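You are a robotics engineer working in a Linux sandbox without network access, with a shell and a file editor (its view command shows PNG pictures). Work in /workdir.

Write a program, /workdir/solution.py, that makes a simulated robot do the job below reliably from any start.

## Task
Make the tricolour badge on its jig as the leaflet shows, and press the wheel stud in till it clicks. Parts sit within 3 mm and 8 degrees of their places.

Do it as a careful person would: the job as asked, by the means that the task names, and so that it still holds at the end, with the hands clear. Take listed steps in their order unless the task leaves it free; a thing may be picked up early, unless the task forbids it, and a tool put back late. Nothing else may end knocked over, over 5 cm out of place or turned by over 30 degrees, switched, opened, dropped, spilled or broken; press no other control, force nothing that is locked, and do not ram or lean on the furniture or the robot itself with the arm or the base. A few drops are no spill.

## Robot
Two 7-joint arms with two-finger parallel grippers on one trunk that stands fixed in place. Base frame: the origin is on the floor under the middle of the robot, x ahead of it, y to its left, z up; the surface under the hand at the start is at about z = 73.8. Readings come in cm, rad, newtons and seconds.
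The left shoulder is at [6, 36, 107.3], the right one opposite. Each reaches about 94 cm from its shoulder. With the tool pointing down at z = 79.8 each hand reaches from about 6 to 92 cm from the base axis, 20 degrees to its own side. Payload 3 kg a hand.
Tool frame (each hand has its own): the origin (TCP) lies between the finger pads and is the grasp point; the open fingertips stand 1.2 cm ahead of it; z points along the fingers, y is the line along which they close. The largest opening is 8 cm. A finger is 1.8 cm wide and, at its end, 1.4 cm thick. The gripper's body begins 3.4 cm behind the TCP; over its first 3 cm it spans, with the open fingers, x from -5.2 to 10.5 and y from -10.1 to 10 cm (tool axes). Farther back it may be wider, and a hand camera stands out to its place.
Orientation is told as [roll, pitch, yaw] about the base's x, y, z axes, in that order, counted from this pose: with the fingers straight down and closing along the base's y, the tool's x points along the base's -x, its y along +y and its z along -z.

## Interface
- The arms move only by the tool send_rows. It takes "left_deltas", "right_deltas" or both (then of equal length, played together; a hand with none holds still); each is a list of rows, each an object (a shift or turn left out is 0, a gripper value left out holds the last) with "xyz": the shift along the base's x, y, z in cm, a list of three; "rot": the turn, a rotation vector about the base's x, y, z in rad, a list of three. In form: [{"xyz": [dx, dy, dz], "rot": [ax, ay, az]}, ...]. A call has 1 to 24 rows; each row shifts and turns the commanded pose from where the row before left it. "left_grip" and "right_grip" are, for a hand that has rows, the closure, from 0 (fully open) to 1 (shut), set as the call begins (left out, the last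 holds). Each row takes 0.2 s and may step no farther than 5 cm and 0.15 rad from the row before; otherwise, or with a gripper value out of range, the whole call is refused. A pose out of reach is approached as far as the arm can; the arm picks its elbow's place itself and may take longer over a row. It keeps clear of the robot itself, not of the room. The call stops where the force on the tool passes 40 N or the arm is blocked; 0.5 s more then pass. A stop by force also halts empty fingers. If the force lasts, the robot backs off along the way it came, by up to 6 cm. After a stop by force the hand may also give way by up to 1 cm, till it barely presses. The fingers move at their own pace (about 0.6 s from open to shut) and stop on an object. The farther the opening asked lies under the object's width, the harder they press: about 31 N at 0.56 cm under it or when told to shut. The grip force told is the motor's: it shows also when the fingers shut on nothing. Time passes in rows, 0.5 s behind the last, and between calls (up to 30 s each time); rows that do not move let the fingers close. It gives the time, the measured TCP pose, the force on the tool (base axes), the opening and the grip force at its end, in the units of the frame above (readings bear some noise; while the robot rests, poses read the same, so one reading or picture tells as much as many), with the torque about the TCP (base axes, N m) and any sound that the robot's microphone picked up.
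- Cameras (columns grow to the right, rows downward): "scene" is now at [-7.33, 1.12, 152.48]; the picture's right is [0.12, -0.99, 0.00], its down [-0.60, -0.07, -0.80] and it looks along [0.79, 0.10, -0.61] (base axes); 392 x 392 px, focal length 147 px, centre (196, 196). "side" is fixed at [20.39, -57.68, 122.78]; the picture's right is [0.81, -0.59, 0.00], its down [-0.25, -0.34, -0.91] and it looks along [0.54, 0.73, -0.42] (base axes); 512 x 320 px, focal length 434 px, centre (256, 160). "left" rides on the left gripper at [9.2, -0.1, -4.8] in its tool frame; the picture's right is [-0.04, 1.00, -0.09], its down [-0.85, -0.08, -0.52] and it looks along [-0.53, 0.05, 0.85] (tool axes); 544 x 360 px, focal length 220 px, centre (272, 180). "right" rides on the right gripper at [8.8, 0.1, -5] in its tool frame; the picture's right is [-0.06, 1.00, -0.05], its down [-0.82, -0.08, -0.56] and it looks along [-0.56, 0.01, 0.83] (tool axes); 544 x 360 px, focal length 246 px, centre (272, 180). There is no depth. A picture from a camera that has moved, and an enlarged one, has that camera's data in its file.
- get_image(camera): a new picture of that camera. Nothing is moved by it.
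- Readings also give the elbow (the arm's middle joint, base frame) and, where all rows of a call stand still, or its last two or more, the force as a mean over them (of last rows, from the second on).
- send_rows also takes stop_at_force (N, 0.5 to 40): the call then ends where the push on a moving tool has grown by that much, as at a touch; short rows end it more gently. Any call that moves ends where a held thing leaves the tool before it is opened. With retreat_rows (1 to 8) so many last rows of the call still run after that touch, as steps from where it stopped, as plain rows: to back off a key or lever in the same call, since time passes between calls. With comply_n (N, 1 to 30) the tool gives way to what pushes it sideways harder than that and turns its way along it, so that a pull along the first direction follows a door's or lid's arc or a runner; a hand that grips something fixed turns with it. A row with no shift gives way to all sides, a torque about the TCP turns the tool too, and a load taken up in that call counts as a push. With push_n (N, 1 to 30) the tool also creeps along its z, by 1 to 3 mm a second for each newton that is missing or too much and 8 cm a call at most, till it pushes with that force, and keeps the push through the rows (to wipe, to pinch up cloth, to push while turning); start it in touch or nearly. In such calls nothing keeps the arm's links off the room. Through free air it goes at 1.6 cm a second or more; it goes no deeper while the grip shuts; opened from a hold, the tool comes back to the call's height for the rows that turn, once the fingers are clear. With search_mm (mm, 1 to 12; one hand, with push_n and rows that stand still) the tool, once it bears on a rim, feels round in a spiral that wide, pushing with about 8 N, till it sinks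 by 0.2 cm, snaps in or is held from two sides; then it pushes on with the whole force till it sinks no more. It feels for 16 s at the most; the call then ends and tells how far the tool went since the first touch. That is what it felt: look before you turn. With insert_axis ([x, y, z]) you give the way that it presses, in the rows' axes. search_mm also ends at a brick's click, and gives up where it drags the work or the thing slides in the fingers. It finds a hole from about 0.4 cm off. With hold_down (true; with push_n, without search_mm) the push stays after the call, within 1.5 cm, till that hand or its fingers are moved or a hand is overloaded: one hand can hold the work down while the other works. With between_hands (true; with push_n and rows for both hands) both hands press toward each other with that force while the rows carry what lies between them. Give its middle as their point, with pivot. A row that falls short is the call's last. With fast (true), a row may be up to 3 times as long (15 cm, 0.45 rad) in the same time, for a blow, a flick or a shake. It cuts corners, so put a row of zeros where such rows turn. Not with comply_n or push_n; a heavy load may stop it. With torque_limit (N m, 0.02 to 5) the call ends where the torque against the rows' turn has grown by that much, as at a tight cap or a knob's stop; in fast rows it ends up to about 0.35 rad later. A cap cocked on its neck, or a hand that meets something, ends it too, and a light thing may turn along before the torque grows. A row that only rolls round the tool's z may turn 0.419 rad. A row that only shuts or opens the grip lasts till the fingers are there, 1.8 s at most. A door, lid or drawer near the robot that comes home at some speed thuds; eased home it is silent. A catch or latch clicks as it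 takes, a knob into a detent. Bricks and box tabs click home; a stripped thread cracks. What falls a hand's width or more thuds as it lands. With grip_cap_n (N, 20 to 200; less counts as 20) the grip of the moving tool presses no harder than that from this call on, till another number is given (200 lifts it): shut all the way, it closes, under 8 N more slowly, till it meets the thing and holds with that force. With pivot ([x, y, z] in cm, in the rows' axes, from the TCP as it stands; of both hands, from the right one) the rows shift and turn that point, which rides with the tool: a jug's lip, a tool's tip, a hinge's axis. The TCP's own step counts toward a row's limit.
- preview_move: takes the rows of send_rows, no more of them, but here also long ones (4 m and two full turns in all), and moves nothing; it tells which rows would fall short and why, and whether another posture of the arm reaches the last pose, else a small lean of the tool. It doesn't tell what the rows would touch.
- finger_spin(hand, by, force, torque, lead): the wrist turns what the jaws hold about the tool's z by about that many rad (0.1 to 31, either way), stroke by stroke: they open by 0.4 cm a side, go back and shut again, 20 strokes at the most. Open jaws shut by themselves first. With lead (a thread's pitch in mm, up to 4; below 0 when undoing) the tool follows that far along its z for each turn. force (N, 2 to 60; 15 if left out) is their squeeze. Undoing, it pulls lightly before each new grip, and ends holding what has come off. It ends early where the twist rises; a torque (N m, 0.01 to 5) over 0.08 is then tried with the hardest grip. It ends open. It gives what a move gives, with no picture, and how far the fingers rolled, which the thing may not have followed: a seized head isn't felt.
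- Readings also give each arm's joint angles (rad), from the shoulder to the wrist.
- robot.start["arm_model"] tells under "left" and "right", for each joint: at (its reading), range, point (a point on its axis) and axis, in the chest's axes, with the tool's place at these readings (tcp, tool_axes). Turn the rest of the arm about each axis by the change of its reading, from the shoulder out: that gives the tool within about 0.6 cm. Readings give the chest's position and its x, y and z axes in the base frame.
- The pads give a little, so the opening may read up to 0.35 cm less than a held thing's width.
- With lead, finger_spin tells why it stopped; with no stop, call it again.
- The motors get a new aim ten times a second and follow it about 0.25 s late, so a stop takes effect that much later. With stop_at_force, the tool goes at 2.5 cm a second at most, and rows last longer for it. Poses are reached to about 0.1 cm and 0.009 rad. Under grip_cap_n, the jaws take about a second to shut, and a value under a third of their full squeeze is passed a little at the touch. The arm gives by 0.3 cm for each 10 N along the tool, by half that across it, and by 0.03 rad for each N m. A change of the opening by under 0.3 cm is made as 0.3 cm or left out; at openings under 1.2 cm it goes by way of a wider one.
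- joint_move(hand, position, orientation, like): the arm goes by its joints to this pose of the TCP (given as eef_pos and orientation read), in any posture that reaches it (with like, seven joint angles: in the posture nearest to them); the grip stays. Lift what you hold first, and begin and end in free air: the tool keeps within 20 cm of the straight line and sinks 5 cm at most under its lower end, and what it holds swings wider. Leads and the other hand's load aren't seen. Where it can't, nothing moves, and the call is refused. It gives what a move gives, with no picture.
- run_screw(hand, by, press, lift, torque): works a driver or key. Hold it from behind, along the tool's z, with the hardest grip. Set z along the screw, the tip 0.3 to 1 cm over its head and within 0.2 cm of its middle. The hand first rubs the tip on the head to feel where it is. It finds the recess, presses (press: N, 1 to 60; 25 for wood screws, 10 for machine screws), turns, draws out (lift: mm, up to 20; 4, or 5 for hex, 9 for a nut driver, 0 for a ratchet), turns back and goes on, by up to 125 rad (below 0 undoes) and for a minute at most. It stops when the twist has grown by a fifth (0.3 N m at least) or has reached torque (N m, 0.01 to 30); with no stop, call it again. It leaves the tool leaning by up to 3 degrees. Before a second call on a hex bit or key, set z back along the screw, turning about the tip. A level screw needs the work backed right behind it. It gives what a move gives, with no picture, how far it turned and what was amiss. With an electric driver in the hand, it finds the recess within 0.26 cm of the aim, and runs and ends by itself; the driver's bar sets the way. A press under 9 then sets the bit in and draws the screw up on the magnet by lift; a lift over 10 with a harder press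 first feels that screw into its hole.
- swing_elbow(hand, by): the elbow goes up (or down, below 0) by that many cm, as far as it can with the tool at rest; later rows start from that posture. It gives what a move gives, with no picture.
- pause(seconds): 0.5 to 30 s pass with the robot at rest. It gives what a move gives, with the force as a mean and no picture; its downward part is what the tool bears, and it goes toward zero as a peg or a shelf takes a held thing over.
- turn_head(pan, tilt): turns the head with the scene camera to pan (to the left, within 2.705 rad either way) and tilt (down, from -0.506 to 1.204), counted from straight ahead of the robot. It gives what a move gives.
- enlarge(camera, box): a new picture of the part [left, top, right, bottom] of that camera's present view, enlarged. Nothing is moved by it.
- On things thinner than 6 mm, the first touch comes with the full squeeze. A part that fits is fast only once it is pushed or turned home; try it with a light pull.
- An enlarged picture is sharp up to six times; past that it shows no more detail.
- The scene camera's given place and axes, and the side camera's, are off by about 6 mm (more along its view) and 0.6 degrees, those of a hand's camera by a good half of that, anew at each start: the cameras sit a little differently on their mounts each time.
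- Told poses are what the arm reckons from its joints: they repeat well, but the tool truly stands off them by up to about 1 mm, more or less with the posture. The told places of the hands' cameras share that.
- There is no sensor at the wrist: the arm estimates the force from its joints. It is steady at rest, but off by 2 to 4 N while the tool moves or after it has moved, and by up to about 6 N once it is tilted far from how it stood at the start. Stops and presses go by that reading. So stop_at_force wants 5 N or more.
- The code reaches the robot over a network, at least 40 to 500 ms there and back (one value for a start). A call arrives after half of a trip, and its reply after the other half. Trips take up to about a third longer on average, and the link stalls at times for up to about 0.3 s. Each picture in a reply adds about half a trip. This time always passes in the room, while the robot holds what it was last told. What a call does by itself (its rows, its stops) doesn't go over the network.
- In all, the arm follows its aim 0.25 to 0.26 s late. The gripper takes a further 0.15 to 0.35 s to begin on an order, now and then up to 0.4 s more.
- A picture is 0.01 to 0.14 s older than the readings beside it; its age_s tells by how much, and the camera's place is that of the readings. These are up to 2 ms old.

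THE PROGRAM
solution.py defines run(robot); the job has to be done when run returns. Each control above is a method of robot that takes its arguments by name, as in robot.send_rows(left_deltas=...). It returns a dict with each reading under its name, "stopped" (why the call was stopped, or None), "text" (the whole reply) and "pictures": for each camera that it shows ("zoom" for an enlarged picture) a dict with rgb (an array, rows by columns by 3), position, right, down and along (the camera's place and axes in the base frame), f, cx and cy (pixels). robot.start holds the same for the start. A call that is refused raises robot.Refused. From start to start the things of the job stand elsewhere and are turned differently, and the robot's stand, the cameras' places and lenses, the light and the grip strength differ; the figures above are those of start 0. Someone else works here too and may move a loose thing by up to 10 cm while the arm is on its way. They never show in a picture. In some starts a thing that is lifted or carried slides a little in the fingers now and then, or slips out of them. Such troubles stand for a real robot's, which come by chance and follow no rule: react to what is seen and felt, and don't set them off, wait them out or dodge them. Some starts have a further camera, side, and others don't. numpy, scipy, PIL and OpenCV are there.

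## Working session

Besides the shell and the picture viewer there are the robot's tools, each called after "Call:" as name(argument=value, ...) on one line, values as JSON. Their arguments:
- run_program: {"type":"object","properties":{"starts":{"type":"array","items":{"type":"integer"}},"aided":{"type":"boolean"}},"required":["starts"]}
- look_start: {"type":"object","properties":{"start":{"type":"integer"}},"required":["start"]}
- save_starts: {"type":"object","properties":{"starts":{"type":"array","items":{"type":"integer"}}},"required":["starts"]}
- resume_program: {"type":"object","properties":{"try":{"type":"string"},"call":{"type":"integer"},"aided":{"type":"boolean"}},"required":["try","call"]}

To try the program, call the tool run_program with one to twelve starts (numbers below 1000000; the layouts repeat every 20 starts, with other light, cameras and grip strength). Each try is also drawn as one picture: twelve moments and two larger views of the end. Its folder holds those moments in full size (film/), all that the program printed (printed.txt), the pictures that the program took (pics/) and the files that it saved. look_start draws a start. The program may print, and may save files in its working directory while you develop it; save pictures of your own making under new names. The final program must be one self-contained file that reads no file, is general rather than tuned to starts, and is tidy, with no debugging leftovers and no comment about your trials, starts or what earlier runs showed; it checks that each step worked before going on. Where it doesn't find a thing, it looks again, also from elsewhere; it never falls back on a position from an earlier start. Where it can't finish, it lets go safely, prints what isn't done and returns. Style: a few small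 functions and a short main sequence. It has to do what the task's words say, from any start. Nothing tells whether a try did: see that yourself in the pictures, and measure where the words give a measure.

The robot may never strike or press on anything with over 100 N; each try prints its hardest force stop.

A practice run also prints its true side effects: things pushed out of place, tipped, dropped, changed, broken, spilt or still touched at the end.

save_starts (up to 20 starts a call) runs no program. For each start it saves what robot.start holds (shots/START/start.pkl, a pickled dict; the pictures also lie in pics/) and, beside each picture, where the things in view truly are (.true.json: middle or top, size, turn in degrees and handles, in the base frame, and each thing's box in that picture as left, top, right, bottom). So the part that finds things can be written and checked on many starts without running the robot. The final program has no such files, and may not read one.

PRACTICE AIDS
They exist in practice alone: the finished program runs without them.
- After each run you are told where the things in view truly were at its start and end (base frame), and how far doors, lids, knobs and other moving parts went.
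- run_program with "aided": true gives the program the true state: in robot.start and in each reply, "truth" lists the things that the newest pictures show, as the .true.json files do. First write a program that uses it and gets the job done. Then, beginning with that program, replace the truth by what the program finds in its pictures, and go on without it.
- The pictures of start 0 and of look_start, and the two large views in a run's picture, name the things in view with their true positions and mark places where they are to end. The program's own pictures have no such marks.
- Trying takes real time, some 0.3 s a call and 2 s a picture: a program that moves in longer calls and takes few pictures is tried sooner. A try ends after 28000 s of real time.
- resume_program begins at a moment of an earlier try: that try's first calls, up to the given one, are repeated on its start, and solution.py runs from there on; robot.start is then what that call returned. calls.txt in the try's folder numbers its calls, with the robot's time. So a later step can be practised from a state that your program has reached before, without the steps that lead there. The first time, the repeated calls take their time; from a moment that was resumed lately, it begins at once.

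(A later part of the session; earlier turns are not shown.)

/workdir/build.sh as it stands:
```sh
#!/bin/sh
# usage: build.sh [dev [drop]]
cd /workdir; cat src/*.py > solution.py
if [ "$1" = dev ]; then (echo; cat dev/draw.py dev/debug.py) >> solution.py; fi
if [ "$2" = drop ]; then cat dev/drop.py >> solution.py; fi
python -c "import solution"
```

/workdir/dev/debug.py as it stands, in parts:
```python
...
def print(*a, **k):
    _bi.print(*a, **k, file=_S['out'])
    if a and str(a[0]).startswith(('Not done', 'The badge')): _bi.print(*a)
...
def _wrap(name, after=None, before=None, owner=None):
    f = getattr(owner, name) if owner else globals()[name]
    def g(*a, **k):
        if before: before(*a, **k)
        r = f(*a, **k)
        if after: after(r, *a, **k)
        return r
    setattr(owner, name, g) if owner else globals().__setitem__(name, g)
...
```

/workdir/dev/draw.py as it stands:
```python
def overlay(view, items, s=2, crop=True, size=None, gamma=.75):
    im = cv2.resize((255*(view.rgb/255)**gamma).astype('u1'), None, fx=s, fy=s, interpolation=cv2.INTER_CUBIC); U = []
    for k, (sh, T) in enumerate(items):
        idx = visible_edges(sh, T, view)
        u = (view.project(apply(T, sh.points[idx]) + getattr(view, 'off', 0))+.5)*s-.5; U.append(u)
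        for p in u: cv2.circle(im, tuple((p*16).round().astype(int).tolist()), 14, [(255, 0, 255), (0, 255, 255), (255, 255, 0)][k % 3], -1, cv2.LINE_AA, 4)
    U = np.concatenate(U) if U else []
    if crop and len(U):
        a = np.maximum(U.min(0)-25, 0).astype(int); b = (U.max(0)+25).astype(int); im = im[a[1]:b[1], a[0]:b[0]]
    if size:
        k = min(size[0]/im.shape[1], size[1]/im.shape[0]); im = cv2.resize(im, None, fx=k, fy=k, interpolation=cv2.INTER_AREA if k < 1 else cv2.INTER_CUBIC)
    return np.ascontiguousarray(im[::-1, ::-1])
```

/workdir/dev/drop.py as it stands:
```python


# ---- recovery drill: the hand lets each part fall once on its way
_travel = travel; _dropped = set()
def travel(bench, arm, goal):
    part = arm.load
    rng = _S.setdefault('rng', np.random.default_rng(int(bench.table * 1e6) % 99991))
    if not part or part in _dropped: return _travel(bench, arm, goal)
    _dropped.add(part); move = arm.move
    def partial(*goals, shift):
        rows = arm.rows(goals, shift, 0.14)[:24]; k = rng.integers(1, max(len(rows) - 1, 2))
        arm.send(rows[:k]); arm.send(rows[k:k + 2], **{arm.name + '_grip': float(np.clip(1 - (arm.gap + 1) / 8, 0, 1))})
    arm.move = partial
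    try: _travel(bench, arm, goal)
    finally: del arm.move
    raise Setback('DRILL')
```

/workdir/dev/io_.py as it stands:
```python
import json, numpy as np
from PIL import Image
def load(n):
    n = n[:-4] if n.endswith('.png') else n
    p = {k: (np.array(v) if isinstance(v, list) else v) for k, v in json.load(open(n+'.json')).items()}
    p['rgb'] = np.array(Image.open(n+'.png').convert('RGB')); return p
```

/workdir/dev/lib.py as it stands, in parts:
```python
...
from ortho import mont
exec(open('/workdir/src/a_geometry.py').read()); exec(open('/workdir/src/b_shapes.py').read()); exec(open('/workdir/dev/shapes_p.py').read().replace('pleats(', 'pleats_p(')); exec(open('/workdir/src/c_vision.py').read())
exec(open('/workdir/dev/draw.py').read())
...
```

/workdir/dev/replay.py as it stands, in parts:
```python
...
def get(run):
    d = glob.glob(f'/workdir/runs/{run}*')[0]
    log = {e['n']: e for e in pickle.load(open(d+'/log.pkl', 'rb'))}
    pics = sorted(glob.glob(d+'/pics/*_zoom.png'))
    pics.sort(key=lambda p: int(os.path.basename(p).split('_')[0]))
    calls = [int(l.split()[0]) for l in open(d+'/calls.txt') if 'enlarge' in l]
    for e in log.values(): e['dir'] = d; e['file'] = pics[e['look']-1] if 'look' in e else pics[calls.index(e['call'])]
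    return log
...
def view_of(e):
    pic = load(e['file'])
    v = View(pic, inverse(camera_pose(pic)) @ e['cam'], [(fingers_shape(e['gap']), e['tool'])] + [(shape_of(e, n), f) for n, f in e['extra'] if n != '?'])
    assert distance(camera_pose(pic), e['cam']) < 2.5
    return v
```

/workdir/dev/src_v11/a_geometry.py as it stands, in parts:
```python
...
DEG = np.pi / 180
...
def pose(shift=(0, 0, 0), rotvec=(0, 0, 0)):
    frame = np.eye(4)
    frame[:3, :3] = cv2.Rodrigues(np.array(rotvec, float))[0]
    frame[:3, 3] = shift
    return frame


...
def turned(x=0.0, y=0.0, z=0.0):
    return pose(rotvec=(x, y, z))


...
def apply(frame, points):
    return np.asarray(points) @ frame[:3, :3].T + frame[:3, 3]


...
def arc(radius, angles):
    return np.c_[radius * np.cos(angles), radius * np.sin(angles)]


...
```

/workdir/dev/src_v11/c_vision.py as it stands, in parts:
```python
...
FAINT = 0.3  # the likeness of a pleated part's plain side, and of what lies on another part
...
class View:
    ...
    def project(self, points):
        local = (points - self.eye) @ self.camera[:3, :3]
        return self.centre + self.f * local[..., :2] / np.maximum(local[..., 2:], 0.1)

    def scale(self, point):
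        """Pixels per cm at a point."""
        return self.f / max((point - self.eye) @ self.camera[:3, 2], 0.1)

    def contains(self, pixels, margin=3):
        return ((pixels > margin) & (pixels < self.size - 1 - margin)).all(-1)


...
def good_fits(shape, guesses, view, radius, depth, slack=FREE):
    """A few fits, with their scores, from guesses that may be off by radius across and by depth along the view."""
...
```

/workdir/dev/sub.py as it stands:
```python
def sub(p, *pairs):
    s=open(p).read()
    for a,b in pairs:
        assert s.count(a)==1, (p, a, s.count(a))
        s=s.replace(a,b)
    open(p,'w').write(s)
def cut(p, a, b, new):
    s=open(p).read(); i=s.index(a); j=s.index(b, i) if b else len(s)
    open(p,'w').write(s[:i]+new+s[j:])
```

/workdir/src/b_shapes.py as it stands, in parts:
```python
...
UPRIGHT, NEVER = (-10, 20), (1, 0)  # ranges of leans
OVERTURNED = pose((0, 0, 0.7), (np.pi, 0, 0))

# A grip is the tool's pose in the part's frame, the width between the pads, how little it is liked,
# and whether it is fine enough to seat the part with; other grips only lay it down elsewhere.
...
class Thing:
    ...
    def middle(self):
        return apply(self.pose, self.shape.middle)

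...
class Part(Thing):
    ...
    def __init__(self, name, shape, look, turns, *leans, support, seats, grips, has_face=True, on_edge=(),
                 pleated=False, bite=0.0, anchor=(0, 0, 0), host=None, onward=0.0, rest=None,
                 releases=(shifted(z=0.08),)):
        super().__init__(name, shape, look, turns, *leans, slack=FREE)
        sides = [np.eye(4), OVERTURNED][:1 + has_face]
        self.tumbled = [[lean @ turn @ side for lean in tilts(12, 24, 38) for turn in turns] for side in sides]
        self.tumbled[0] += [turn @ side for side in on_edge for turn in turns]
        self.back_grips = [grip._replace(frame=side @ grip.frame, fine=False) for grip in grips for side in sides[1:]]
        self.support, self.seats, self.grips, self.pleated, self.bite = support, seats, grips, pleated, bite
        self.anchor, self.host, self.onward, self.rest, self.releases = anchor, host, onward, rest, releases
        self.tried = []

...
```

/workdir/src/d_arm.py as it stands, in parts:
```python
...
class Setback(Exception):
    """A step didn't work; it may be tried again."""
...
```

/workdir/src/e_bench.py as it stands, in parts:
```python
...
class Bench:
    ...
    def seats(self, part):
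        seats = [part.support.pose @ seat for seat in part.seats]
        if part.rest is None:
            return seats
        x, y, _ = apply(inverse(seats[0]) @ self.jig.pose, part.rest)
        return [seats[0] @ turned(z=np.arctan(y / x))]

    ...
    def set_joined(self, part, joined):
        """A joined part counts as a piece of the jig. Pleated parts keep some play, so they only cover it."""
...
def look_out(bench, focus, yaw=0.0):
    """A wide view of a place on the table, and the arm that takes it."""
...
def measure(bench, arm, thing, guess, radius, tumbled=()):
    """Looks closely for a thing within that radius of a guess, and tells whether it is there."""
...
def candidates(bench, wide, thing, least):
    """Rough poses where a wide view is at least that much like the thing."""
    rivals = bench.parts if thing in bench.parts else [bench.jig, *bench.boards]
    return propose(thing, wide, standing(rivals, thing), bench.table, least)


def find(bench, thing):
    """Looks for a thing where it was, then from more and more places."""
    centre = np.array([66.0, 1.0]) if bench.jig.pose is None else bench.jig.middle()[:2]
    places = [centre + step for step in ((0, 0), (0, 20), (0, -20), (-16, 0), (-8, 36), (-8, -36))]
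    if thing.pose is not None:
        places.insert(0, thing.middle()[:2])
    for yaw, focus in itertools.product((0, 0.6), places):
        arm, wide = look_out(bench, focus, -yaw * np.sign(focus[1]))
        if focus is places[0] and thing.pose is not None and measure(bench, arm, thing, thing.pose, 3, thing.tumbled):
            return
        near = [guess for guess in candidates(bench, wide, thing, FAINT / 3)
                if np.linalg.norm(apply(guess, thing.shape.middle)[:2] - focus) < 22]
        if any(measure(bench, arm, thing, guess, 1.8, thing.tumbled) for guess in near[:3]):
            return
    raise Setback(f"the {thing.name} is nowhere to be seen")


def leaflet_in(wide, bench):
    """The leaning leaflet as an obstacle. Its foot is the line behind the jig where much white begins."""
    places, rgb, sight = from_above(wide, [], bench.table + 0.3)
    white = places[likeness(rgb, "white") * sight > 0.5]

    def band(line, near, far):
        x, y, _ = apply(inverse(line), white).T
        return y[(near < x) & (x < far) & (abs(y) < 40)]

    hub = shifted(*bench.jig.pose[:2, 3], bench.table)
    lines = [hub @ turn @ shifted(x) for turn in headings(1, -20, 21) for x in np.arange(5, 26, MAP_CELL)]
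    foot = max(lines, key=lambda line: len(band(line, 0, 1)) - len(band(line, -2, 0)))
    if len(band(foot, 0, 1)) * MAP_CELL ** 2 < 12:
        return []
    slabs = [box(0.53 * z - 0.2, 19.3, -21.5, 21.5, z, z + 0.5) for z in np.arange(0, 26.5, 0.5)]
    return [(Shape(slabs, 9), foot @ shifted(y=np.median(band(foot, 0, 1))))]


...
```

View /tmp/m.png

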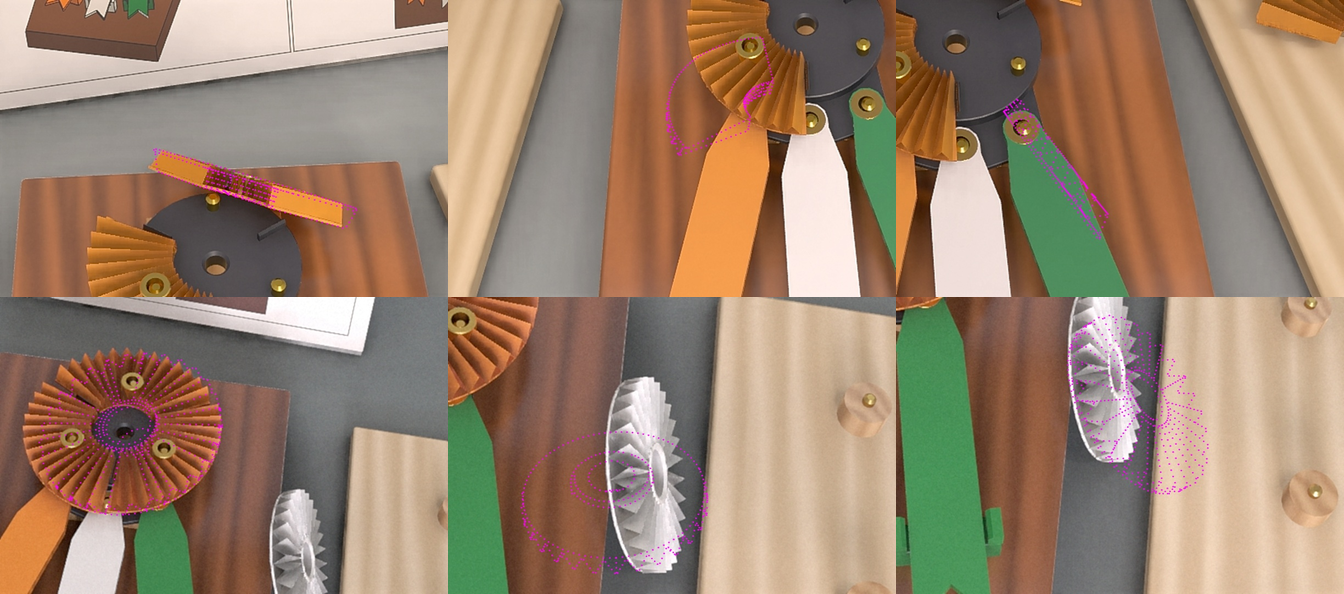

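```bash
cd /workdir && cat dev/replay.py | head -50; grep -c "#" runs/042_start80/log.txt; grep -n "PLAN\|DRILL" runs/042_start82/log.txt | sed -n 28,62p | cut -c1-120;  grep "#1[1-5][0-9].* fan:" runs/042_start82/log.txt | cut -c1-150
```

```text
import os; os.environ['OPENBLAS_NUM_THREADS']='1'
import sys, pickle, glob
sys.path.insert(0, '/workdir/dev')
from io_ import load
from ortho import mont
for _f in sorted(glob.glob('/workdir/src/*.py')): exec(open(_f).read())
exec(open('/workdir/dev/draw.py').read())
np.set_printoptions(suppress=True, linewidth=200, precision=2)
JIG = Thing("jig", jig_shape(), "walnut", headings(3)); PARTS = {p.name: p for l in badge_layers(JIG) for p in l}
def get(run):
    d = glob.glob(f'/workdir/runs/{run}*')[0]
    log = {e['n']: e for e in pickle.load(open(d+'/log.pkl', 'rb'))}
    pics = sorted(glob.glob(d+'/pics/*_zoom.png'))
    pics.sort(key=lambda p: int(os.path.basename(p).split('_')[0]))
    calls = [int(l.split()[0]) for l in open(d+'/calls.txt') if 'enlarge' in l]
    for e in log.values(): e['dir'] = d; e['file'] = pics[e['look']-1] if 'look' in e else pics[calls.index(e['call'])]
    return log
def shape_of(e, name=None):
    name = name or e['name']
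    if name == 'jig':
        J = e['on_jig'][1:]
        return Shape(jig_shape().solids + [apply(o, s) for n, o in J for s in PARTS[n].shape.solids if not PARTS[n].pleated], covers=[apply(o, s) for n, o in J for s in PARTS[n].shape.solids if PARTS[n].pleated])
    return {'tail board': tail_board_shape, 'rosette board': rosette_board_shape}[name]() if 'board' in name else PARTS[name].shape
def view_of(e):
    pic = load(e['file'])
    v = View(pic, inverse(camera_pose(pic)) @ e['cam'], [(fingers_shape(e['gap']), e['tool'])] + [(shape_of(e, n), f) for n, f in e['extra'] if n != '?'])
    assert distance(camera_pose(pic), e['cam']) < 2.5
    return v
221
270:PLAN [348] orange tail right cost 1.20 grip [-5.7   0.    1.05] w 2.0 c 0.00 pick [67.96 12.07 75.78 -0.06 -0.14  0.
278:orange tail: DRILL
285:PLAN [375] orange tail right cost 1.94 grip [-5.7   0.    1.05] w 2.0 c 0.00 pick [68.19 12.16 75.45 -0.   -0.03  3.
340:PLAN [411] fan right cost 1.05 grip [2.46 0.   1.32] w 2.96 c 0.24 pick [ 66.97 -15.65  76.29  -0.    -0.     1.47] 
348:fan: DRILL
355:PLAN none fan
357:PLAN none fan
358:PLAN none fan
359:PLAN [437] DRAG fan cost 0
372:PLAN none fan
374:PLAN none fan
375:PLAN none fan
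376:PLAN [461] DRAG fan cost 0
389:PLAN none fan
391:PLAN none fan
392:PLAN none fan
393:PLAN [485] DRAG fan cost 0
406:PLAN none fan
408:PLAN none fan
409:PLAN none fan
410:PLAN [509] DRAG fan cost 0
423:PLAN none fan
425:PLAN none fan
426:PLAN [535] OVERTURN fan left cost 3.80 grip [ 2.27 -1.08 -0.73] w 2.96 c 2.94 pick [58.34 -7.75 74.61  0.09 -0.47  0
429:PLAN none fan
430:PLAN [540] OVERTURN fan right cost 4.50 grip [ 2.3  -0.95 -0.79] w 2.96 c 2.59 pick [58.26 -7.92 74.68  0.06 -0.34  
443:PLAN none fan
445:PLAN none fan
446:PLAN [567] OVERTURN fan left cost 3.85 grip [ 2.49  0.15 -0.79] w 2.96 c 2.59 pick [57.37 -1.82 74.69 -0.18 -0.31 -0
460:PLAN none fan
462:PLAN none fan
463:PLAN none fan
464:PLAN [593] DRAG fan cost 0
478:PLAN [617] fan left cost 1.03 grip [2.46 0.   1.32] w 2.96 c 0.24 pick [50.53 -0.76 74.58  0.    0.   -0.99] place [
513:PLAN [644] fan right cost 1.02 grip [2.46 0.   1.32] w 2.96 c 0.24 pick [ 73.75 -16.37  76.36   0.     0.     1.47] 
  #114 pick/approach fan: [0.61] [ 64.28 -15.39  75.07] tilt 0.0 yaw -5.8 d [-0.24  0.01  0.1 ]
  #117 look_afresh/find fan: [0.08 0.1  0.14 0.36] [ 71.74 -12.05  74.85] tilt 1.6v yaw 78.8 d [-0.27 -7.57 -4.89]
  #118 move_part/look_closer fan: [0.41 0.16 0.1  0.58] [ 72.17 -12.17  73.92] tilt 0.6v yaw 87.8 d [ 0.43 -0.13 -0.94]
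  #119 drag/approach fan: [0.36 0.13] [ 72.08 -12.09  74.02] tilt 1.5v yaw 87.9 d [-0.09  0.08  0.1 ]
  #122 look_afresh/find fan: [0.54] [ 68.91 -11.4   74.02] tilt 0.4v yaw 87.7 d [ 0.79 -0.09 -0.05]
  #123 move_part/look_closer fan: [0.59] [ 68.8  -11.48  73.93] tilt 0.4v yaw 87.7 d [-0.11 -0.08 -0.09]
  #124 drag/approach fan: [0.41 0.13] [ 68.75 -11.35  73.99] tilt 1.3v yaw 87.7 d [-0.05  0.13  0.05]
  #127 look_afresh/find fan: [0.53] [ 65.73 -11.06  73.93] tilt 0.4v yaw 87.7 d [ 0.88  0.   -0.09]
  #128 move_part/look_closer fan: [0.61] [ 65.6  -11.17  74.  ] tilt 0.3v yaw 87.8 d [-0.14 -0.11  0.07]
  #129 drag/approach fan: [0.42 0.14] [ 65.53 -11.05  74.  ] tilt 1.4v yaw 88.0 d [-0.07  0.12 -0.  ]
  #132 look_afresh/find fan: [0.51] [ 62.32 -10.37  74.61] tilt 0.8v yaw 87.8 d [ 0.63 -0.11  0.64]
  #133 move_part/look_closer fan: [0.56] [ 62.64 -10.44  73.86] tilt 0.8v yaw 87.8 d [ 0.32 -0.07 -0.75]
  #134 drag/approach fan: [0.4  0.14] [ 62.5  -10.34  73.95] tilt 0.2v yaw 88.0 d [-0.11  0.1   0.04]
  #137 look_afresh/find fan: [0.54] [ 59.39 -10.01  74.02] tilt 0.5v yaw 87.4 d [ 0.86 -0.01  0.  ]
  #138 move_part/look_closer fan: [0.61] [ 59.33 -10.07  73.88] tilt 0.6v yaw 87.4 d [-0.06 -0.07 -0.14]
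  #139 pick/approach fan: [0.63] [ 59.1  -10.26  73.9 ] tilt 0.1v yaw 87.3 d [-0.23 -0.19  0.02]
  #140 pick/approach fan: [0.56] [ 59.22 -10.06  73.99] tilt 0.3v yaw 87.5 d [0.13 0.2  0.09]
  #141 lay_aside/find fan: [0.14 0.14 0.21 0.18] NONE [54.62 -1.94 82.32] tilt 53.1v yaw -142.2 d [ 1.17 -2.44  2.93]
  #142 lay_aside/find fan: [0.14 0.25 0.25 0.52] [56.74 -4.06 73.88] tilt 0.4v yaw 74.2 d [ 1.1  -0.02 -1.02]
  #143 move_part/look_closer fan: [0.57] [56.55 -4.18 73.92] tilt 0.6v yaw 74.2 d [-0.18 -0.12  0.03]
  #144 pick/approach fan: [0.68] [56.31 -4.37 73.9 ] tilt 0.2v yaw 74.2 d [-0.24 -0.19 -0.02]
  #145 lay_aside/find fan: [0.04 0.05 0.16 0.16] NONE [52.48 -0.05 82.98] tilt 59.1 yaw -131.2 d [ 3.29 -2.03  3.57]
  #146 lay_aside/find fan: [0.04 0.05 0.46 0.08] [51.41  0.17 77.11] tilt 89.9 yaw -36.9 d [-1.52 -2.01  2.2 ]
  #147 move_part/look_closer fan: [0.5] [51.42  0.11 77.18] tilt 89.9 yaw -36.3 d [ 0.04 -0.06  0.02]
  #148 drag/approach fan: [0.61] [51.51  0.29 77.28] tilt 89.6 yaw -32.0 d [0.09 0.18 0.1 ]
  #150 look_afresh/find fan: [0.13 0.4  0.4  0.23] [48.56 -2.1  73.12] tilt 0.0 yaw 33.0 d [ 0.89 -1.09 -4.43]
  #151 pick/approach fan: [0.67] [48.21 -2.39 73.16] tilt 0.0 yaw 32.9 d [-0.26 -0.29 -0.1 ]
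  #152 insert/check_hold fan: [0.58] [76.11 -1.09 80.02] tilt 0.1 yaw 113.4 d [ 0.09 -0.1  -0.08]
  #154 line_up/check_hold fan: [0.59] [75.75 -1.3  78.65] tilt 0.7 yaw 113.9 d [-0.02 -0.01  0.02]
  #156 insert/check_hold fan: [0.56] [75.87 -1.25 77.49] tilt 0.7 yaw 113.8 d [0.05 0.07 0.02]
  #158 on_seat/sighting fan: [0.54] [75.81 -1.26 77.4 ] tilt 0.0 yaw 113.8 d [ 0.01 -0.   -0.06]
```

```bash
cd /workdir && cat > /tmp/t2.py <<'EOF'
exec(open('/workdir/dev/replay.py').read())
import time
run, name, n0, truth = sys.argv[1], sys.argv[2], int(sys.argv[3]), np.array(eval(sys.argv[4]))
log = get(run); P = PARTS[name]
STEEP = [turned(x, y) for a in range(50, 131, 16) for x, y in arc(a * DEG, np.arange(0, 360, 12) * DEG)]
steep = [lean @ turn for lean in STEEP for turn in P.outlines]
for n in range(n0, n0 + 40):
    e = log[n]
    if e['name'] != name: continue
    v = view_of(e)
    if not v.contains(v.project(truth), 30): continue
    m = apply(e['guess'], P.shape.middle); off = (v.project(truth) - v.project(m)) / v.scale(m)
    t = time.time()
    guesses = [pose(m) @ a @ pose(-P.shape.middle) for a in steep]
    T, s = max(good_fits(P.shape, guesses, v, e['args'][0], 1.3 * e['args'][0]), key=score_of)
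    print(n, 'off', off, 'dz', round(truth[2] - m[2], 1), 'r', e['args'][0], 'old', round(max(e['scores']), 2), 'new', round(s, 2), apply(T, P.shape.middle) - truth, 'tilt', round(np.arccos(T[2,2]) / DEG), round(time.time() - t, 1), 's', flush=True)
    if s > 0.35: pickle.dump(T, open(f'/tmp/{run}.pkl', 'wb'))
EOF
python /tmp/t2.py 042_start80 fan 110 "79.8,8.7,78.1" > /tmp/a.txt & python /tmp/t2.py 042_start83 "large rosette" 169 "67,-14.2,75.8" > /tmp/b.txt; wait; cat /tmp/a.txt; echo; cat /tmp/b.txt
```

```text
110 off [-1.15 -1.09] dz -2.8 r 3 old 0.21 new 0.16 [ 0.75 -0.26 -0.96] tilt 55 6.3 s
113 off [3.51 2.18] dz 2.2 r 1.8 old 0.18 new 0.2 [ 0.33 -2.04 -2.25] tilt 123 4.7 s
120 off [1.79 2.86] dz 2.2 r 1.8 old 0.22 new 0.17 [-1.09 -0.4  -3.42] tilt 119 4.8 s
128 off [-0.6  -0.66] dz -2.8 r 3 old 0.28 new 0.18 [-0.93  1.66  1.9 ] tilt 55 7.3 s
129 off [4.84 1.14] dz 2.2 r 1.8 old 0.15 new 0.11 [-2.71 -3.54 -0.51] tilt 114 4.9 s
138 off [-0.63  4.13] dz 2.2 r 1.8 old 0.18 new 0.19 [-3.22 -2.83  0.25] tilt 48 4.7 s
149 off [-1.15 -1.09] dz -2.8 r 3 old 0.21 new 0.19 [ 0.06 -0.14  0.03] tilt 55 7.4 s

169 off [-2.45 -4.13] dz -4.7 r 3 old 0.24 new 0.14 [2.9  6.12 3.71] tilt 52 2.2 s
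170 off [ 1.02 -0.79] dz 0.5 r 1.8 old 0.15 new 0.58 [-0.1  -0.07  0.01] tilt 65 1.8 s
171 off [0.68 2.28] dz 0.5 r 1.8 old 0.13 new 0.56 [-0.1  -0.07 -0.01] tilt 66 1.8 s
172 off [ 0.86 -3.9 ] dz 0.5 r 1.8 old 0.12 new 0.1 [ 3.06 -2.27  0.38] tilt 82 1.7 s
173 off [ 0.86 -1.15] dz 0.5 r 1.8 old 0.13 new 0.57 [-0.11 -0.08  0.01] tilt 65 1.8 s
174 off [0.77 1.8 ] dz 0.5 r 1.8 old 0.13 new 0.54 [-0.11 -0.08 -0.  ] tilt 65 1.8 s
179 off [ 0.44 -0.55] dz 0.5 r 1.8 old 0.27 new 0.63 [-0.04 -0.06  0.02] tilt 66 1.9 s
180 off [0.2  2.37] dz 0.5 r 1.8 old 0.23 new 0.26 [-1.13 -0.64  1.41] tilt 66 1.9 s
182 off [1.52 1.84] dz 0.5 r 1.8 old 0.12 new 0.25 [ 1.03 -1.49 -0.72] tilt 113 1.7 s
184 off [0.65 4.1 ] dz 0.5 r 1.8 old 0.14 new 0.14 [-4.77 -0.86  0.76] tilt 114 1.9 s
192 off [ 0.66 -0.14] dz 0.5 r 1.8 old 0.23 new 0.62 [-0.08 -0.03 -0.01] tilt 66 2.0 s
193 off [-1.28  2.43] dz 0.5 r 1.8 old 0.21 new 0.26 [-1.05 -0.36  1.54] tilt 66 1.8 s
195 off [ 1.11 -0.03] dz 0.5 r 1.8 old 0.16 new 0.6 [-0.08 -0.07 -0.02] tilt 66 1.9 s
196 off [ 3.18 -2.33] dz 0.5 r 1.8 old 0.14 new 0.18 [ 0.83 -0.75  0.87] tilt 99 1.8 s
197 off [-0.97  2.27] dz 0.5 r 1.8 old 0.16 new 0.22 [-0.71 -0.15  0.78] tilt 65 1.8 s
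201 off [-0.05 -0.85] dz 0.5 r 1.8 old 0.34 new 0.61 [-0.05 -0.07  0.03] tilt 66 1.9 s
202 off [-0.13  1.78] dz 0.5 r 1.8 old 0.31 new 0.59 [-0.06 -0.07  0.03] tilt 66 1.9 s
204 off [ 1.3 -0.7] dz 0.5 r 1.8 old 0.16 new 0.55 [-0.11 -0.1   0.04] tilt 66 1.8 s
205 off [0.01 1.41] dz 0.5 r 1.8 old 0.16 new 0.55 [-0.1  -0.1   0.03] tilt 66 1.8 s
206 off [-1.84  3.4 ] dz 0.5 r 1.8 old 0.15 new 0.16 [-5.19 -1.29  1.58] tilt 100 1.9 s
```

```bash
cd /workdir && python /tmp/t2.py 042_start82 fan 145 "53.2,-1.6,75.9" | head -4; python - <<'EOF'
exec(open('dev/sub.py').read())
sub('src/b_shapes.py',
 ('''        self.tumbled[0] += [turn @ side for side in on_edge for turn in turns]
''','''        self.tumbled[0] += [turn @ side for side in on_edge for turn in turns]
        if has_face:
            self.tumbled.append([lean @ turn for lean in PROPPED for turn in self.outlines])
'''),
 ('''OVERTURNED = pose((0, 0, 0.7), (np.pi, 0, 0))
''','''OVERTURNED = pose((0, 0, 0.7), (np.pi, 0, 0))
PROPPED = [turned(x, y) for tilt in range(50, 131, 16) for x, y in arc(tilt * DEG, np.arange(0, 360, 12) * DEG)]
'''))
cut('src/e_bench.py','def find(bench, thing):','def leaflet_in','''def find(bench, thing):
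    """Looks for a thing where it was, then from more and more places."""
    def is_near(guess):
        return guess is not None and np.linalg.norm(apply(guess, thing.shape.middle)[:2] - focus) < 22

    centre = np.array([66.0, 1.0]) if bench.jig.pose is None else bench.jig.middle()[:2]
    places = [] if thing.pose is None else [thing.middle()[:2] + step for step in ((0, 0), (12, 0))]
    places += [centre + step for step in ((0, 0), (0, 20), (0, -20), (-16, 0), (-8, 36), (-8, -36))]
    for yaw, focus in itertools.product((0, 0.6), places):
        arm, wide = look_out(bench, focus, -yaw * np.sign(focus[1]))
        if is_near(thing.pose) and measure(bench, arm, thing, thing.pose, 3, thing.tumbled):
            return
        guesses = itertools.islice(filter(is_near, candidates(bench, wide, thing, FAINT / 3)), 3)
        if any(measure(bench, arm, thing, guess, 1.8, thing.tumbled) for guess in guesses):
            return
    raise Setback(f"the {thing.name} is nowhere to be seen")


''')
EOF
cat > dev/skip.py <<'EOF'

def _skip(wide, bench):
    for k, part in enumerate(bench.parts[:SKIP]):
        part.pose = bench.seats(part)[FANS[k - 4] if part.name == 'fan' else 0]; bench.set_joined(part, True)
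    bench.layers = [l for l in bench.layers if any(p not in bench.joined for p in l)]
_wrap('leaflet_in', before=_skip)
EOF
grep -n -B3 "DRILL" runs/042_start80/log.txt | tail -4 | cut -c1-160;  grep -n -B3 "DRILL" runs/042_start83/log.txt | tail -4 | cut -c1-160; sed -n 356,364p runs/042_start80/calls.txt; sed -n 496,504p runs/042_start83/calls.txt
```

```text
145 off [-2.07 -0.99] dz -4.1 r 3 old 0.16 new 0.14 [-1.72  5.48  8.89] tilt 47 6.3 s
146 off [-2.25  1.74] dz 0.6 r 1.8 old 0.46 new 0.08 [-1.98  2.85 -3.17] tilt 116 4.9 s
147 off [-2.16  1.64] dz 1.1 r 1.5 old 0.5 new 0.07 [-0.32  0.93 -1.95] tilt 103 4.5 s
148 off [-1.73 -0.86] dz 1.1 r 1.0 old 0.61 new 0.61 [-1.34  2.09 -1.  ] tilt 90 4.4 s
323-     touch [0.1, 1.3, 0.7] [-0.03  0.   -0.01]
324-     [354] t=599.9 left 1 rows {'grip_cap_n': 20, 'left_grip': 1.0} -> [72.63 -4.72 76.93] F [0.1, 1.2, 0.7] gap 2.98  
325-     [357] t=605.6 left 2 rows {'left_grip': 0.5025} -> [79.27 10.12 81.91] F [-1.1, -0.4, 0.6] gap 3.97  
326:fan: DRILL
505-     touch [-0.1, 0.1, -0.3] [0.01 0.01 0.01]
506-     [494] t=965.7 right 1 rows {'grip_cap_n': 20, 'right_grip': 1.0} -> [ 55.01 -33.92  76.1 ] F [-0.1, 0.1, -0.4] gap 5.37  
507-     [497] t=971.6 right 2 rows {'right_grip': 0.20375} -> [ 68.8  -11.13  81.82] F [-0.9, 0.6, 1.2] gap 6.36  
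508:large rosette: DRILL
356 603.9 s send_rows
357 605.6 s send_rows
358 607.9 s send_rows
359 609.5 s send_rows
360 611.9 s send_rows
361 616.1 s send_rows
362 616.5 s enlarge
363 617.0 s enlarge
364 623.0 s send_rows
496 970.4 s send_rows
497 971.6 s send_rows
498 975.0 s send_rows
499 976.4 s send_rows
500 978.9 s send_rows
501 981.9 s send_rows
502 982.3 s enlarge
503 982.8 s enlarge
504 985.9 s send_rowsTraceback (most recent call last):
  File "/tmp/t2.py", line 16, in <module>
    print(n, 'off', off, 'dz', round(truth[2] - m[2], 1), 'r', e['args'][0], 'old', round(max(e['scores']), 2), 'new', round(s, 2), apply(T, P.shape.middle) - truth, 'tilt', round(np.arccos(T[2,2]) / DEG), round(time.time() - t, 1), 's', flush=True)
    ~~~~~^^^^^^^^^^^^^^^^^^^^^^^^^^^^^^^^^^^^^^^^^^^^^^^^^^^^^^^^^^^^^^^^^^^^^^^^^^^^^^^^^^^^^^^^^^^^^^^^^^^^^^^^^^^^^^^^^^^^^^^^^^^^^^^^^^^^^^^^^^^^^^^^^^^^^^^^^^^^^^^^^^^^^^^^^^^^^^^^^^^^^^^^^^^^^^^^^^^^^^^^^^^^^^^^^^^^^^^^^^^^^^^^^^^^^^^^^^^^^^^^
BrokenPipeError: [Errno 32] Broken pipe
Exception ignored on flushing sys.stdout:
BrokenPipeError: [Errno 32] Broken pipe
```

```bash
cd /workdir && ./build.sh dev && (echo "SKIP, FANS = 7, (0, 1, 2)"; cat dev/skip.py) >> solution.py
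```

```text
(no output)
```

Call:
resume_program(try="042_start83", call=501)

```text
start 83: the program ran to its end; ended at 1319 s after 173 calls; force stops 0; side effects: none; picture: runs/043_start83/film.png
truly, at the start (base frame, cm): badge back middle [75.9, 8.9, 75.0], turned 59.0 degrees; badge tail middle [62.9, 13.7, 75.3], turned -99.0 degrees; badge tail middle [63.2, 19.0, 75.3], turned -88.0 degrees; badge tail middle [63.2, 9.2, 75.3], turned -91.0 degrees; pleated fan middle [57.4, -20.5, 75.4], turned -94.0 degrees; pleated fan middle [64.2, -21.0, 75.4], turned -94.0 degrees; pleated fan middle [70.9, -21.5, 75.4], turned -94.0 degrees; large rosette middle [55.1, -33.9, 74.8], turned 35.0 degrees; small rosette middle [69.6, -33.4, 74.8], turned -92.0 degrees; wheel stud middle [75.9, -33.2, 74.1], turned -154.0 degrees; tail board middle [67.6, 14.0, 74.2], turned -91.0 degrees; badge jig middle [66.0, -6.6, 75.4], turned -93.0 degrees; rosette board middle [64.0, -25.8, 75.1], turned -94.0 degrees; white t-shirt middle [68.5, -61.0, 77.2], its own corners (two of the hem, then the upper outer ends) [[68.7, -54.8, 73.8], [68.9, -61.2, 73.8], [58.9, -64.6, 73.8], [76.4, -56.4, 73.8]], the middle of its top edge [67.8, -70.1, 74.0], 19% lying open; laundry tray middle [67.9, -60.9, 76.0], turned -92.0 degrees
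truly, at the end (base frame, cm): badge back middle [70.6, -6.8, 77.1], turned -93.0 degrees; badge tail middle [63.8, -3.4, 77.2], turned -107.0 degrees; badge tail middle [63.1, -6.5, 77.2], turned -92.0 degrees; badge tail middle [63.6, -9.5, 77.2], turned -79.0 degrees; pleated fan middle [70.1, -4.8, 77.8], turned 28.0 degrees; pleated fan middle [69.9, -8.9, 77.8], turned 147.0 degrees; pleated fan middle [73.6, -7.0, 77.8], turned -94.0 degrees; large rosette middle [71.2, -6.9, 78.3], turned 95.0 degrees; small rosette middle [71.2, -6.9, 79.0], turned -93.0 degrees; wheel stud middle [71.2, -6.9, 78.7], turned -127.0 degrees; rosette board middle [64.0, -25.8, 75.1], turned -94.0 degrees; white t-shirt middle [68.5, -61.0, 77.2], its own corners (two of the hem, then the upper outer ends) [[68.7, -54.8, 73.8], [68.9, -61.2, 73.8], [58.9, -64.6, 73.8], [76.4, -56.4, 73.8]], the middle of its top edge [67.8, -70.1, 74.0], 19% lying open
The badge is made and its stud has clicked in.
```

```bash
cd /workdir && python dev/brief.py 043 | cut -c1-200; ./build.sh dev && (echo "SKIP, FANS = 5, (1,)"; cat dev/skip.py; echo "_wrap('leaflet_in', lambda r, w, b: setattr(b.parts[5], 'pose', raised(b.seats(b.parts[5])[0], 2.8)))") >> solution.py
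```

```text
== 043_start83
 cal0.39 cal0.44 #1:0.3 #9:0.57
PLAN none large rosette
[42] large rosette right c1.96 #11:0.67
[46] large rosette right c2.75 #12:0.67 jm #13:0.54
[71] large rosette right c0.31 #14:0.67 i(-.01,.07,.09|0,0|j.57) S(.05,.02|0,-0|j.45) OK
[97] small rosette right c0.70 #25:0.66 #32:0.44 i(-.05,-.00,.14|0,-0|j.54h.51) #35:0.43 #38:0.44 S(.09,.05|0,-1|j.46h.54) OK
[126] wheel stud right c4.36 #41:0.62 #46:0.39 #49:0.44 S(.04,.17|0,-0|j.46h.43) OK [169]F [-7.2, -3.2, 23.9]['heard: snap'] PRESS True
The badge is made and its stud has clicked in.
real 1038 cpu 52
```

Call:
resume_program(try="042_start80", call=361)

```text
start 80: the program ran to its end; ended at 1409 s after 295 calls; force stops 0; side effects: none; picture: runs/044_start80/film.png
truly, at the start (base frame, cm): badge back middle [79.6, 25.0, 75.9], turned -149.0 degrees; badge tail middle [66.9, 29.0, 75.8], turned -111.0 degrees; badge tail middle [66.0, 24.6, 75.8], turned -99.0 degrees; badge tail middle [68.0, 34.0, 75.8], turned -100.0 degrees; pleated fan middle [66.0, -5.9, 76.0], turned -81.0 degrees; pleated fan middle [72.7, -4.9, 76.0], turned -81.0 degrees; pleated fan middle [79.4, -3.8, 76.0], turned -81.0 degrees; large rosette middle [65.4, -20.0, 75.4], turned 54.0 degrees; small rosette middle [78.7, -12.2, 75.4], turned -122.0 degrees; wheel stud middle [85.5, -17.9, 75.1], turned -17.0 degrees; tail board middle [71.0, 28.7, 74.8], turned -99.0 degrees; badge jig middle [71.7, 9.8, 76.0], turned -90.0 degrees; rosette board middle [73.6, -9.6, 75.7], turned -81.0 degrees
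truly, at the end (base frame, cm): badge back middle [75.4, 8.4, 77.7], turned -96.0 degrees; badge tail middle [68.9, 12.1, 77.8], turned -110.0 degrees; badge tail middle [67.9, 9.1, 77.8], turned -95.0 degrees; badge tail middle [68.2, 6.0, 77.8], turned -81.0 degrees; pleated fan middle [75.0, 10.5, 78.4], turned 24.0 degrees; pleated fan middle [78.4, 8.1, 78.4], turned -96.0 degrees; pleated fan middle [74.5, 6.4, 78.4], turned 145.0 degrees; large rosette middle [75.9, 8.3, 78.8], turned 55.0 degrees; small rosette middle [76.0, 8.3, 79.5], turned -121.0 degrees; wheel stud middle [76.0, 8.3, 79.3], turned -126.0 degrees; tail board middle [71.0, 28.5, 74.8], turned -98.0 degrees
The badge is made and its stud has clicked in.
```

```bash
cd /workdir; python dev/brief.py 044 | cut -c1-300
```

```text
== 044_start80
 cal0.42 cal0.44 #1:0.35 S(.02,.02|0,-1|j.46) OK NOTSEATED
[39] fan left c1.19 #12NONE(fan 0.17) !! it isn't where it was #13:0.45 #14:0.57 #15:0.61 #16NONE(fan 0.19) #17NONE(fan 0.23) #18NONE(fan 0.22) #19NONE(fan 0.27) #20:0.49 NOTSEATED
PLAN none fan NOTSEATED
PLAN none fan
[64] DRAG fan c0 #23:0.46 #24:0.57 #25:0.4 NOTSEATED
[90] DRAG fan c0 #27:0.42 #28:0.48 #29:0.57 #30:0.45
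[115] fan left c8.94 #31:0.66
[119] fan left c7.79 #32:0.61 i(-.01,.00,.22|4,0|j.56) S(.08,-.01|0,-0|j.53) OK
[147] fan right c5.05 #43:0.66 #44:0.43 #48:0.41 i(.06,-.03,.14|0,-0|j.55) S(.09,-.03|0,0|j.51) OK S(.01,.01|0,-0|j.51) OK S(.05,-.01|0,-0|j.51) OK
[184] large rosette right c1.81 #62:0.66 i(.01,-.02,.11|1,-0|j.5) S(.16,-.02|0,-1|j.53) OK
[213] small rosette right c1.80 #73:0.64 #74:0.36 #77:0.38 #80:0.37 i(-.17,-.10,.03|1,-0|j.48h.51) jm S(.07,.01|0,-0|j.51h.59) OK
[245] wheel stud right c5.88 #89:0.65 #94:0.42 jm S(.05,.15|1,0|j.51h.43) OK [291]F [-10.1, 5.0, 24.7]['heard: snap'] PRESS True
The badge is made and its stud has clicked in.
real 1425 cpu 294
```

```bash
cd /workdir && ls runs | tail -3 && rm -rf dev/src_v12 && cp -r src dev/src_v12 && ./build.sh && awk 'length>120' solution.py | wc -l; grep -nE "open\(|pickle|imwrite|truth|debug|SKIP|DRILL|_wrap" solution.py; wc -l solution.py; md5sum solution.py; cp solution.py dev/final_b.py; diff dev/final_a.py dev/final_b.py | grep '^>' | cut -c1-130
```

```text
042_start97
043_start83
044_start80
0
1627 solution.py
85a3c02d37dbe0400bc212381905a94c  solution.py
> PROPPED = [turned(x, y) for tilt in range(50, 131, 16) for x, y in arc(tilt * DEG, np.arange(0, 360, 12) * DEG)]
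>         self.pose, self.seen_closely = None, False
>         if has_face:
>             self.tumbled.append([lean @ turn for lean in PROPPED for turn in self.outlines])
>     def pared(self, margin):
>         """The same with that much taken off the sides of everything."""
>         relief, cells = copy(self), 1 + 2 * round(margin / self.CELL)
>         relief.heights = cv2.erode(self.heights, np.ones((cells, cells)))
>         return relief
> 
>     plates = [(Shape(base.solids[:1], 9), place) for base, place in standing([bench.jig, *bench.boards])]
>     ground, lifts = Relief(bench.table, plates).pared(0.4), (pose(k * nearer) for k in np.arange(0, 3, 0.05))
>     return next((lift @ frame for lift in lifts if ground.clearance(lift, points) > -0.12), None)
>     thing.seen_closely = distance(view.camera, frame @ pose(thing.shape.middle)) < 25
> def look_closer(bench, part):
>     """Measures a part from close by if it has only been seen from afar. Tells whether that brought a new pose."""
>     if part.seen_closely:
>         return False
>     viewpoint = raised(pose(part.middle()), 10) @ DOWN
>     arm = handier(bench, viewpoint)
>     travel(bench, arm, viewpoint)
>     return measure(bench, arm, part, part.pose, 1.5, part.tumbled) and part.seen_closely
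> 
> 
>     def is_near(guess):
>         return guess is not None and np.linalg.norm(apply(guess, thing.shape.middle)[:2] - focus) < 22
> 
>     places = [] if thing.pose is None else [thing.middle()[:2] + step for step in ((0, 0), (12, 0))]
>     places += [centre + step for step in ((0, 0), (0, 20), (0, -20), (-16, 0), (-8, 36), (-8, -36))]
>         if is_near(thing.pose) and measure(bench, arm, thing, thing.pose, 3, thing.tumbled):
>         guesses = itertools.islice(filter(is_near, candidates(bench, wide, thing, FAINT / 3)), 3)
>         if any(measure(bench, arm, thing, guess, 1.8, thing.tumbled) for guess in guesses):
>     relief, points = relief.pared(0.1), apply(part.pose, part.shape.points)
> 
>     def caught(shift):
>         return np.sum(relief.under(points + shift) > points[:, 2] + 0.2)
>         return next((k - 0.5 for k in np.arange(0.5, 11, 0.25) if caught(k * way) > grazing), 11)
>     grazing, inward = 1.3 * caught(0) + 4, unit(open_place - part.middle())
>     return best * np.clip(room(best), 0.5, 4)
>     slide = pose(way_out(relief, part, free_spot(bench, relief)[:3, 3]))
>     arm, tool = dragging_pose(bench, relief, part, slide)
>     if approach(bench, arm, part, tool, 0) < 0.6:
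>         arm.touch(tool)
>         arm.send([{}] * 8, push_n=5)
>         arm.send(arm.rows([slide @ arm.tool], 0.5, 0.14), push_n=5, stop_at_force=14)
>         part.pose = pose((arm.tool - tool)[:3, 3]) @ part.pose
>         arm.move(raised(arm.tool, 5))
>         look_afresh(bench, part)
>         look_closer(bench, other)
>     if plan and pick(bench, part, plan):
>     elif not plan and not look_closer(bench, part):
>         make_room(bench, part)
>     for attempt in range(30):
```

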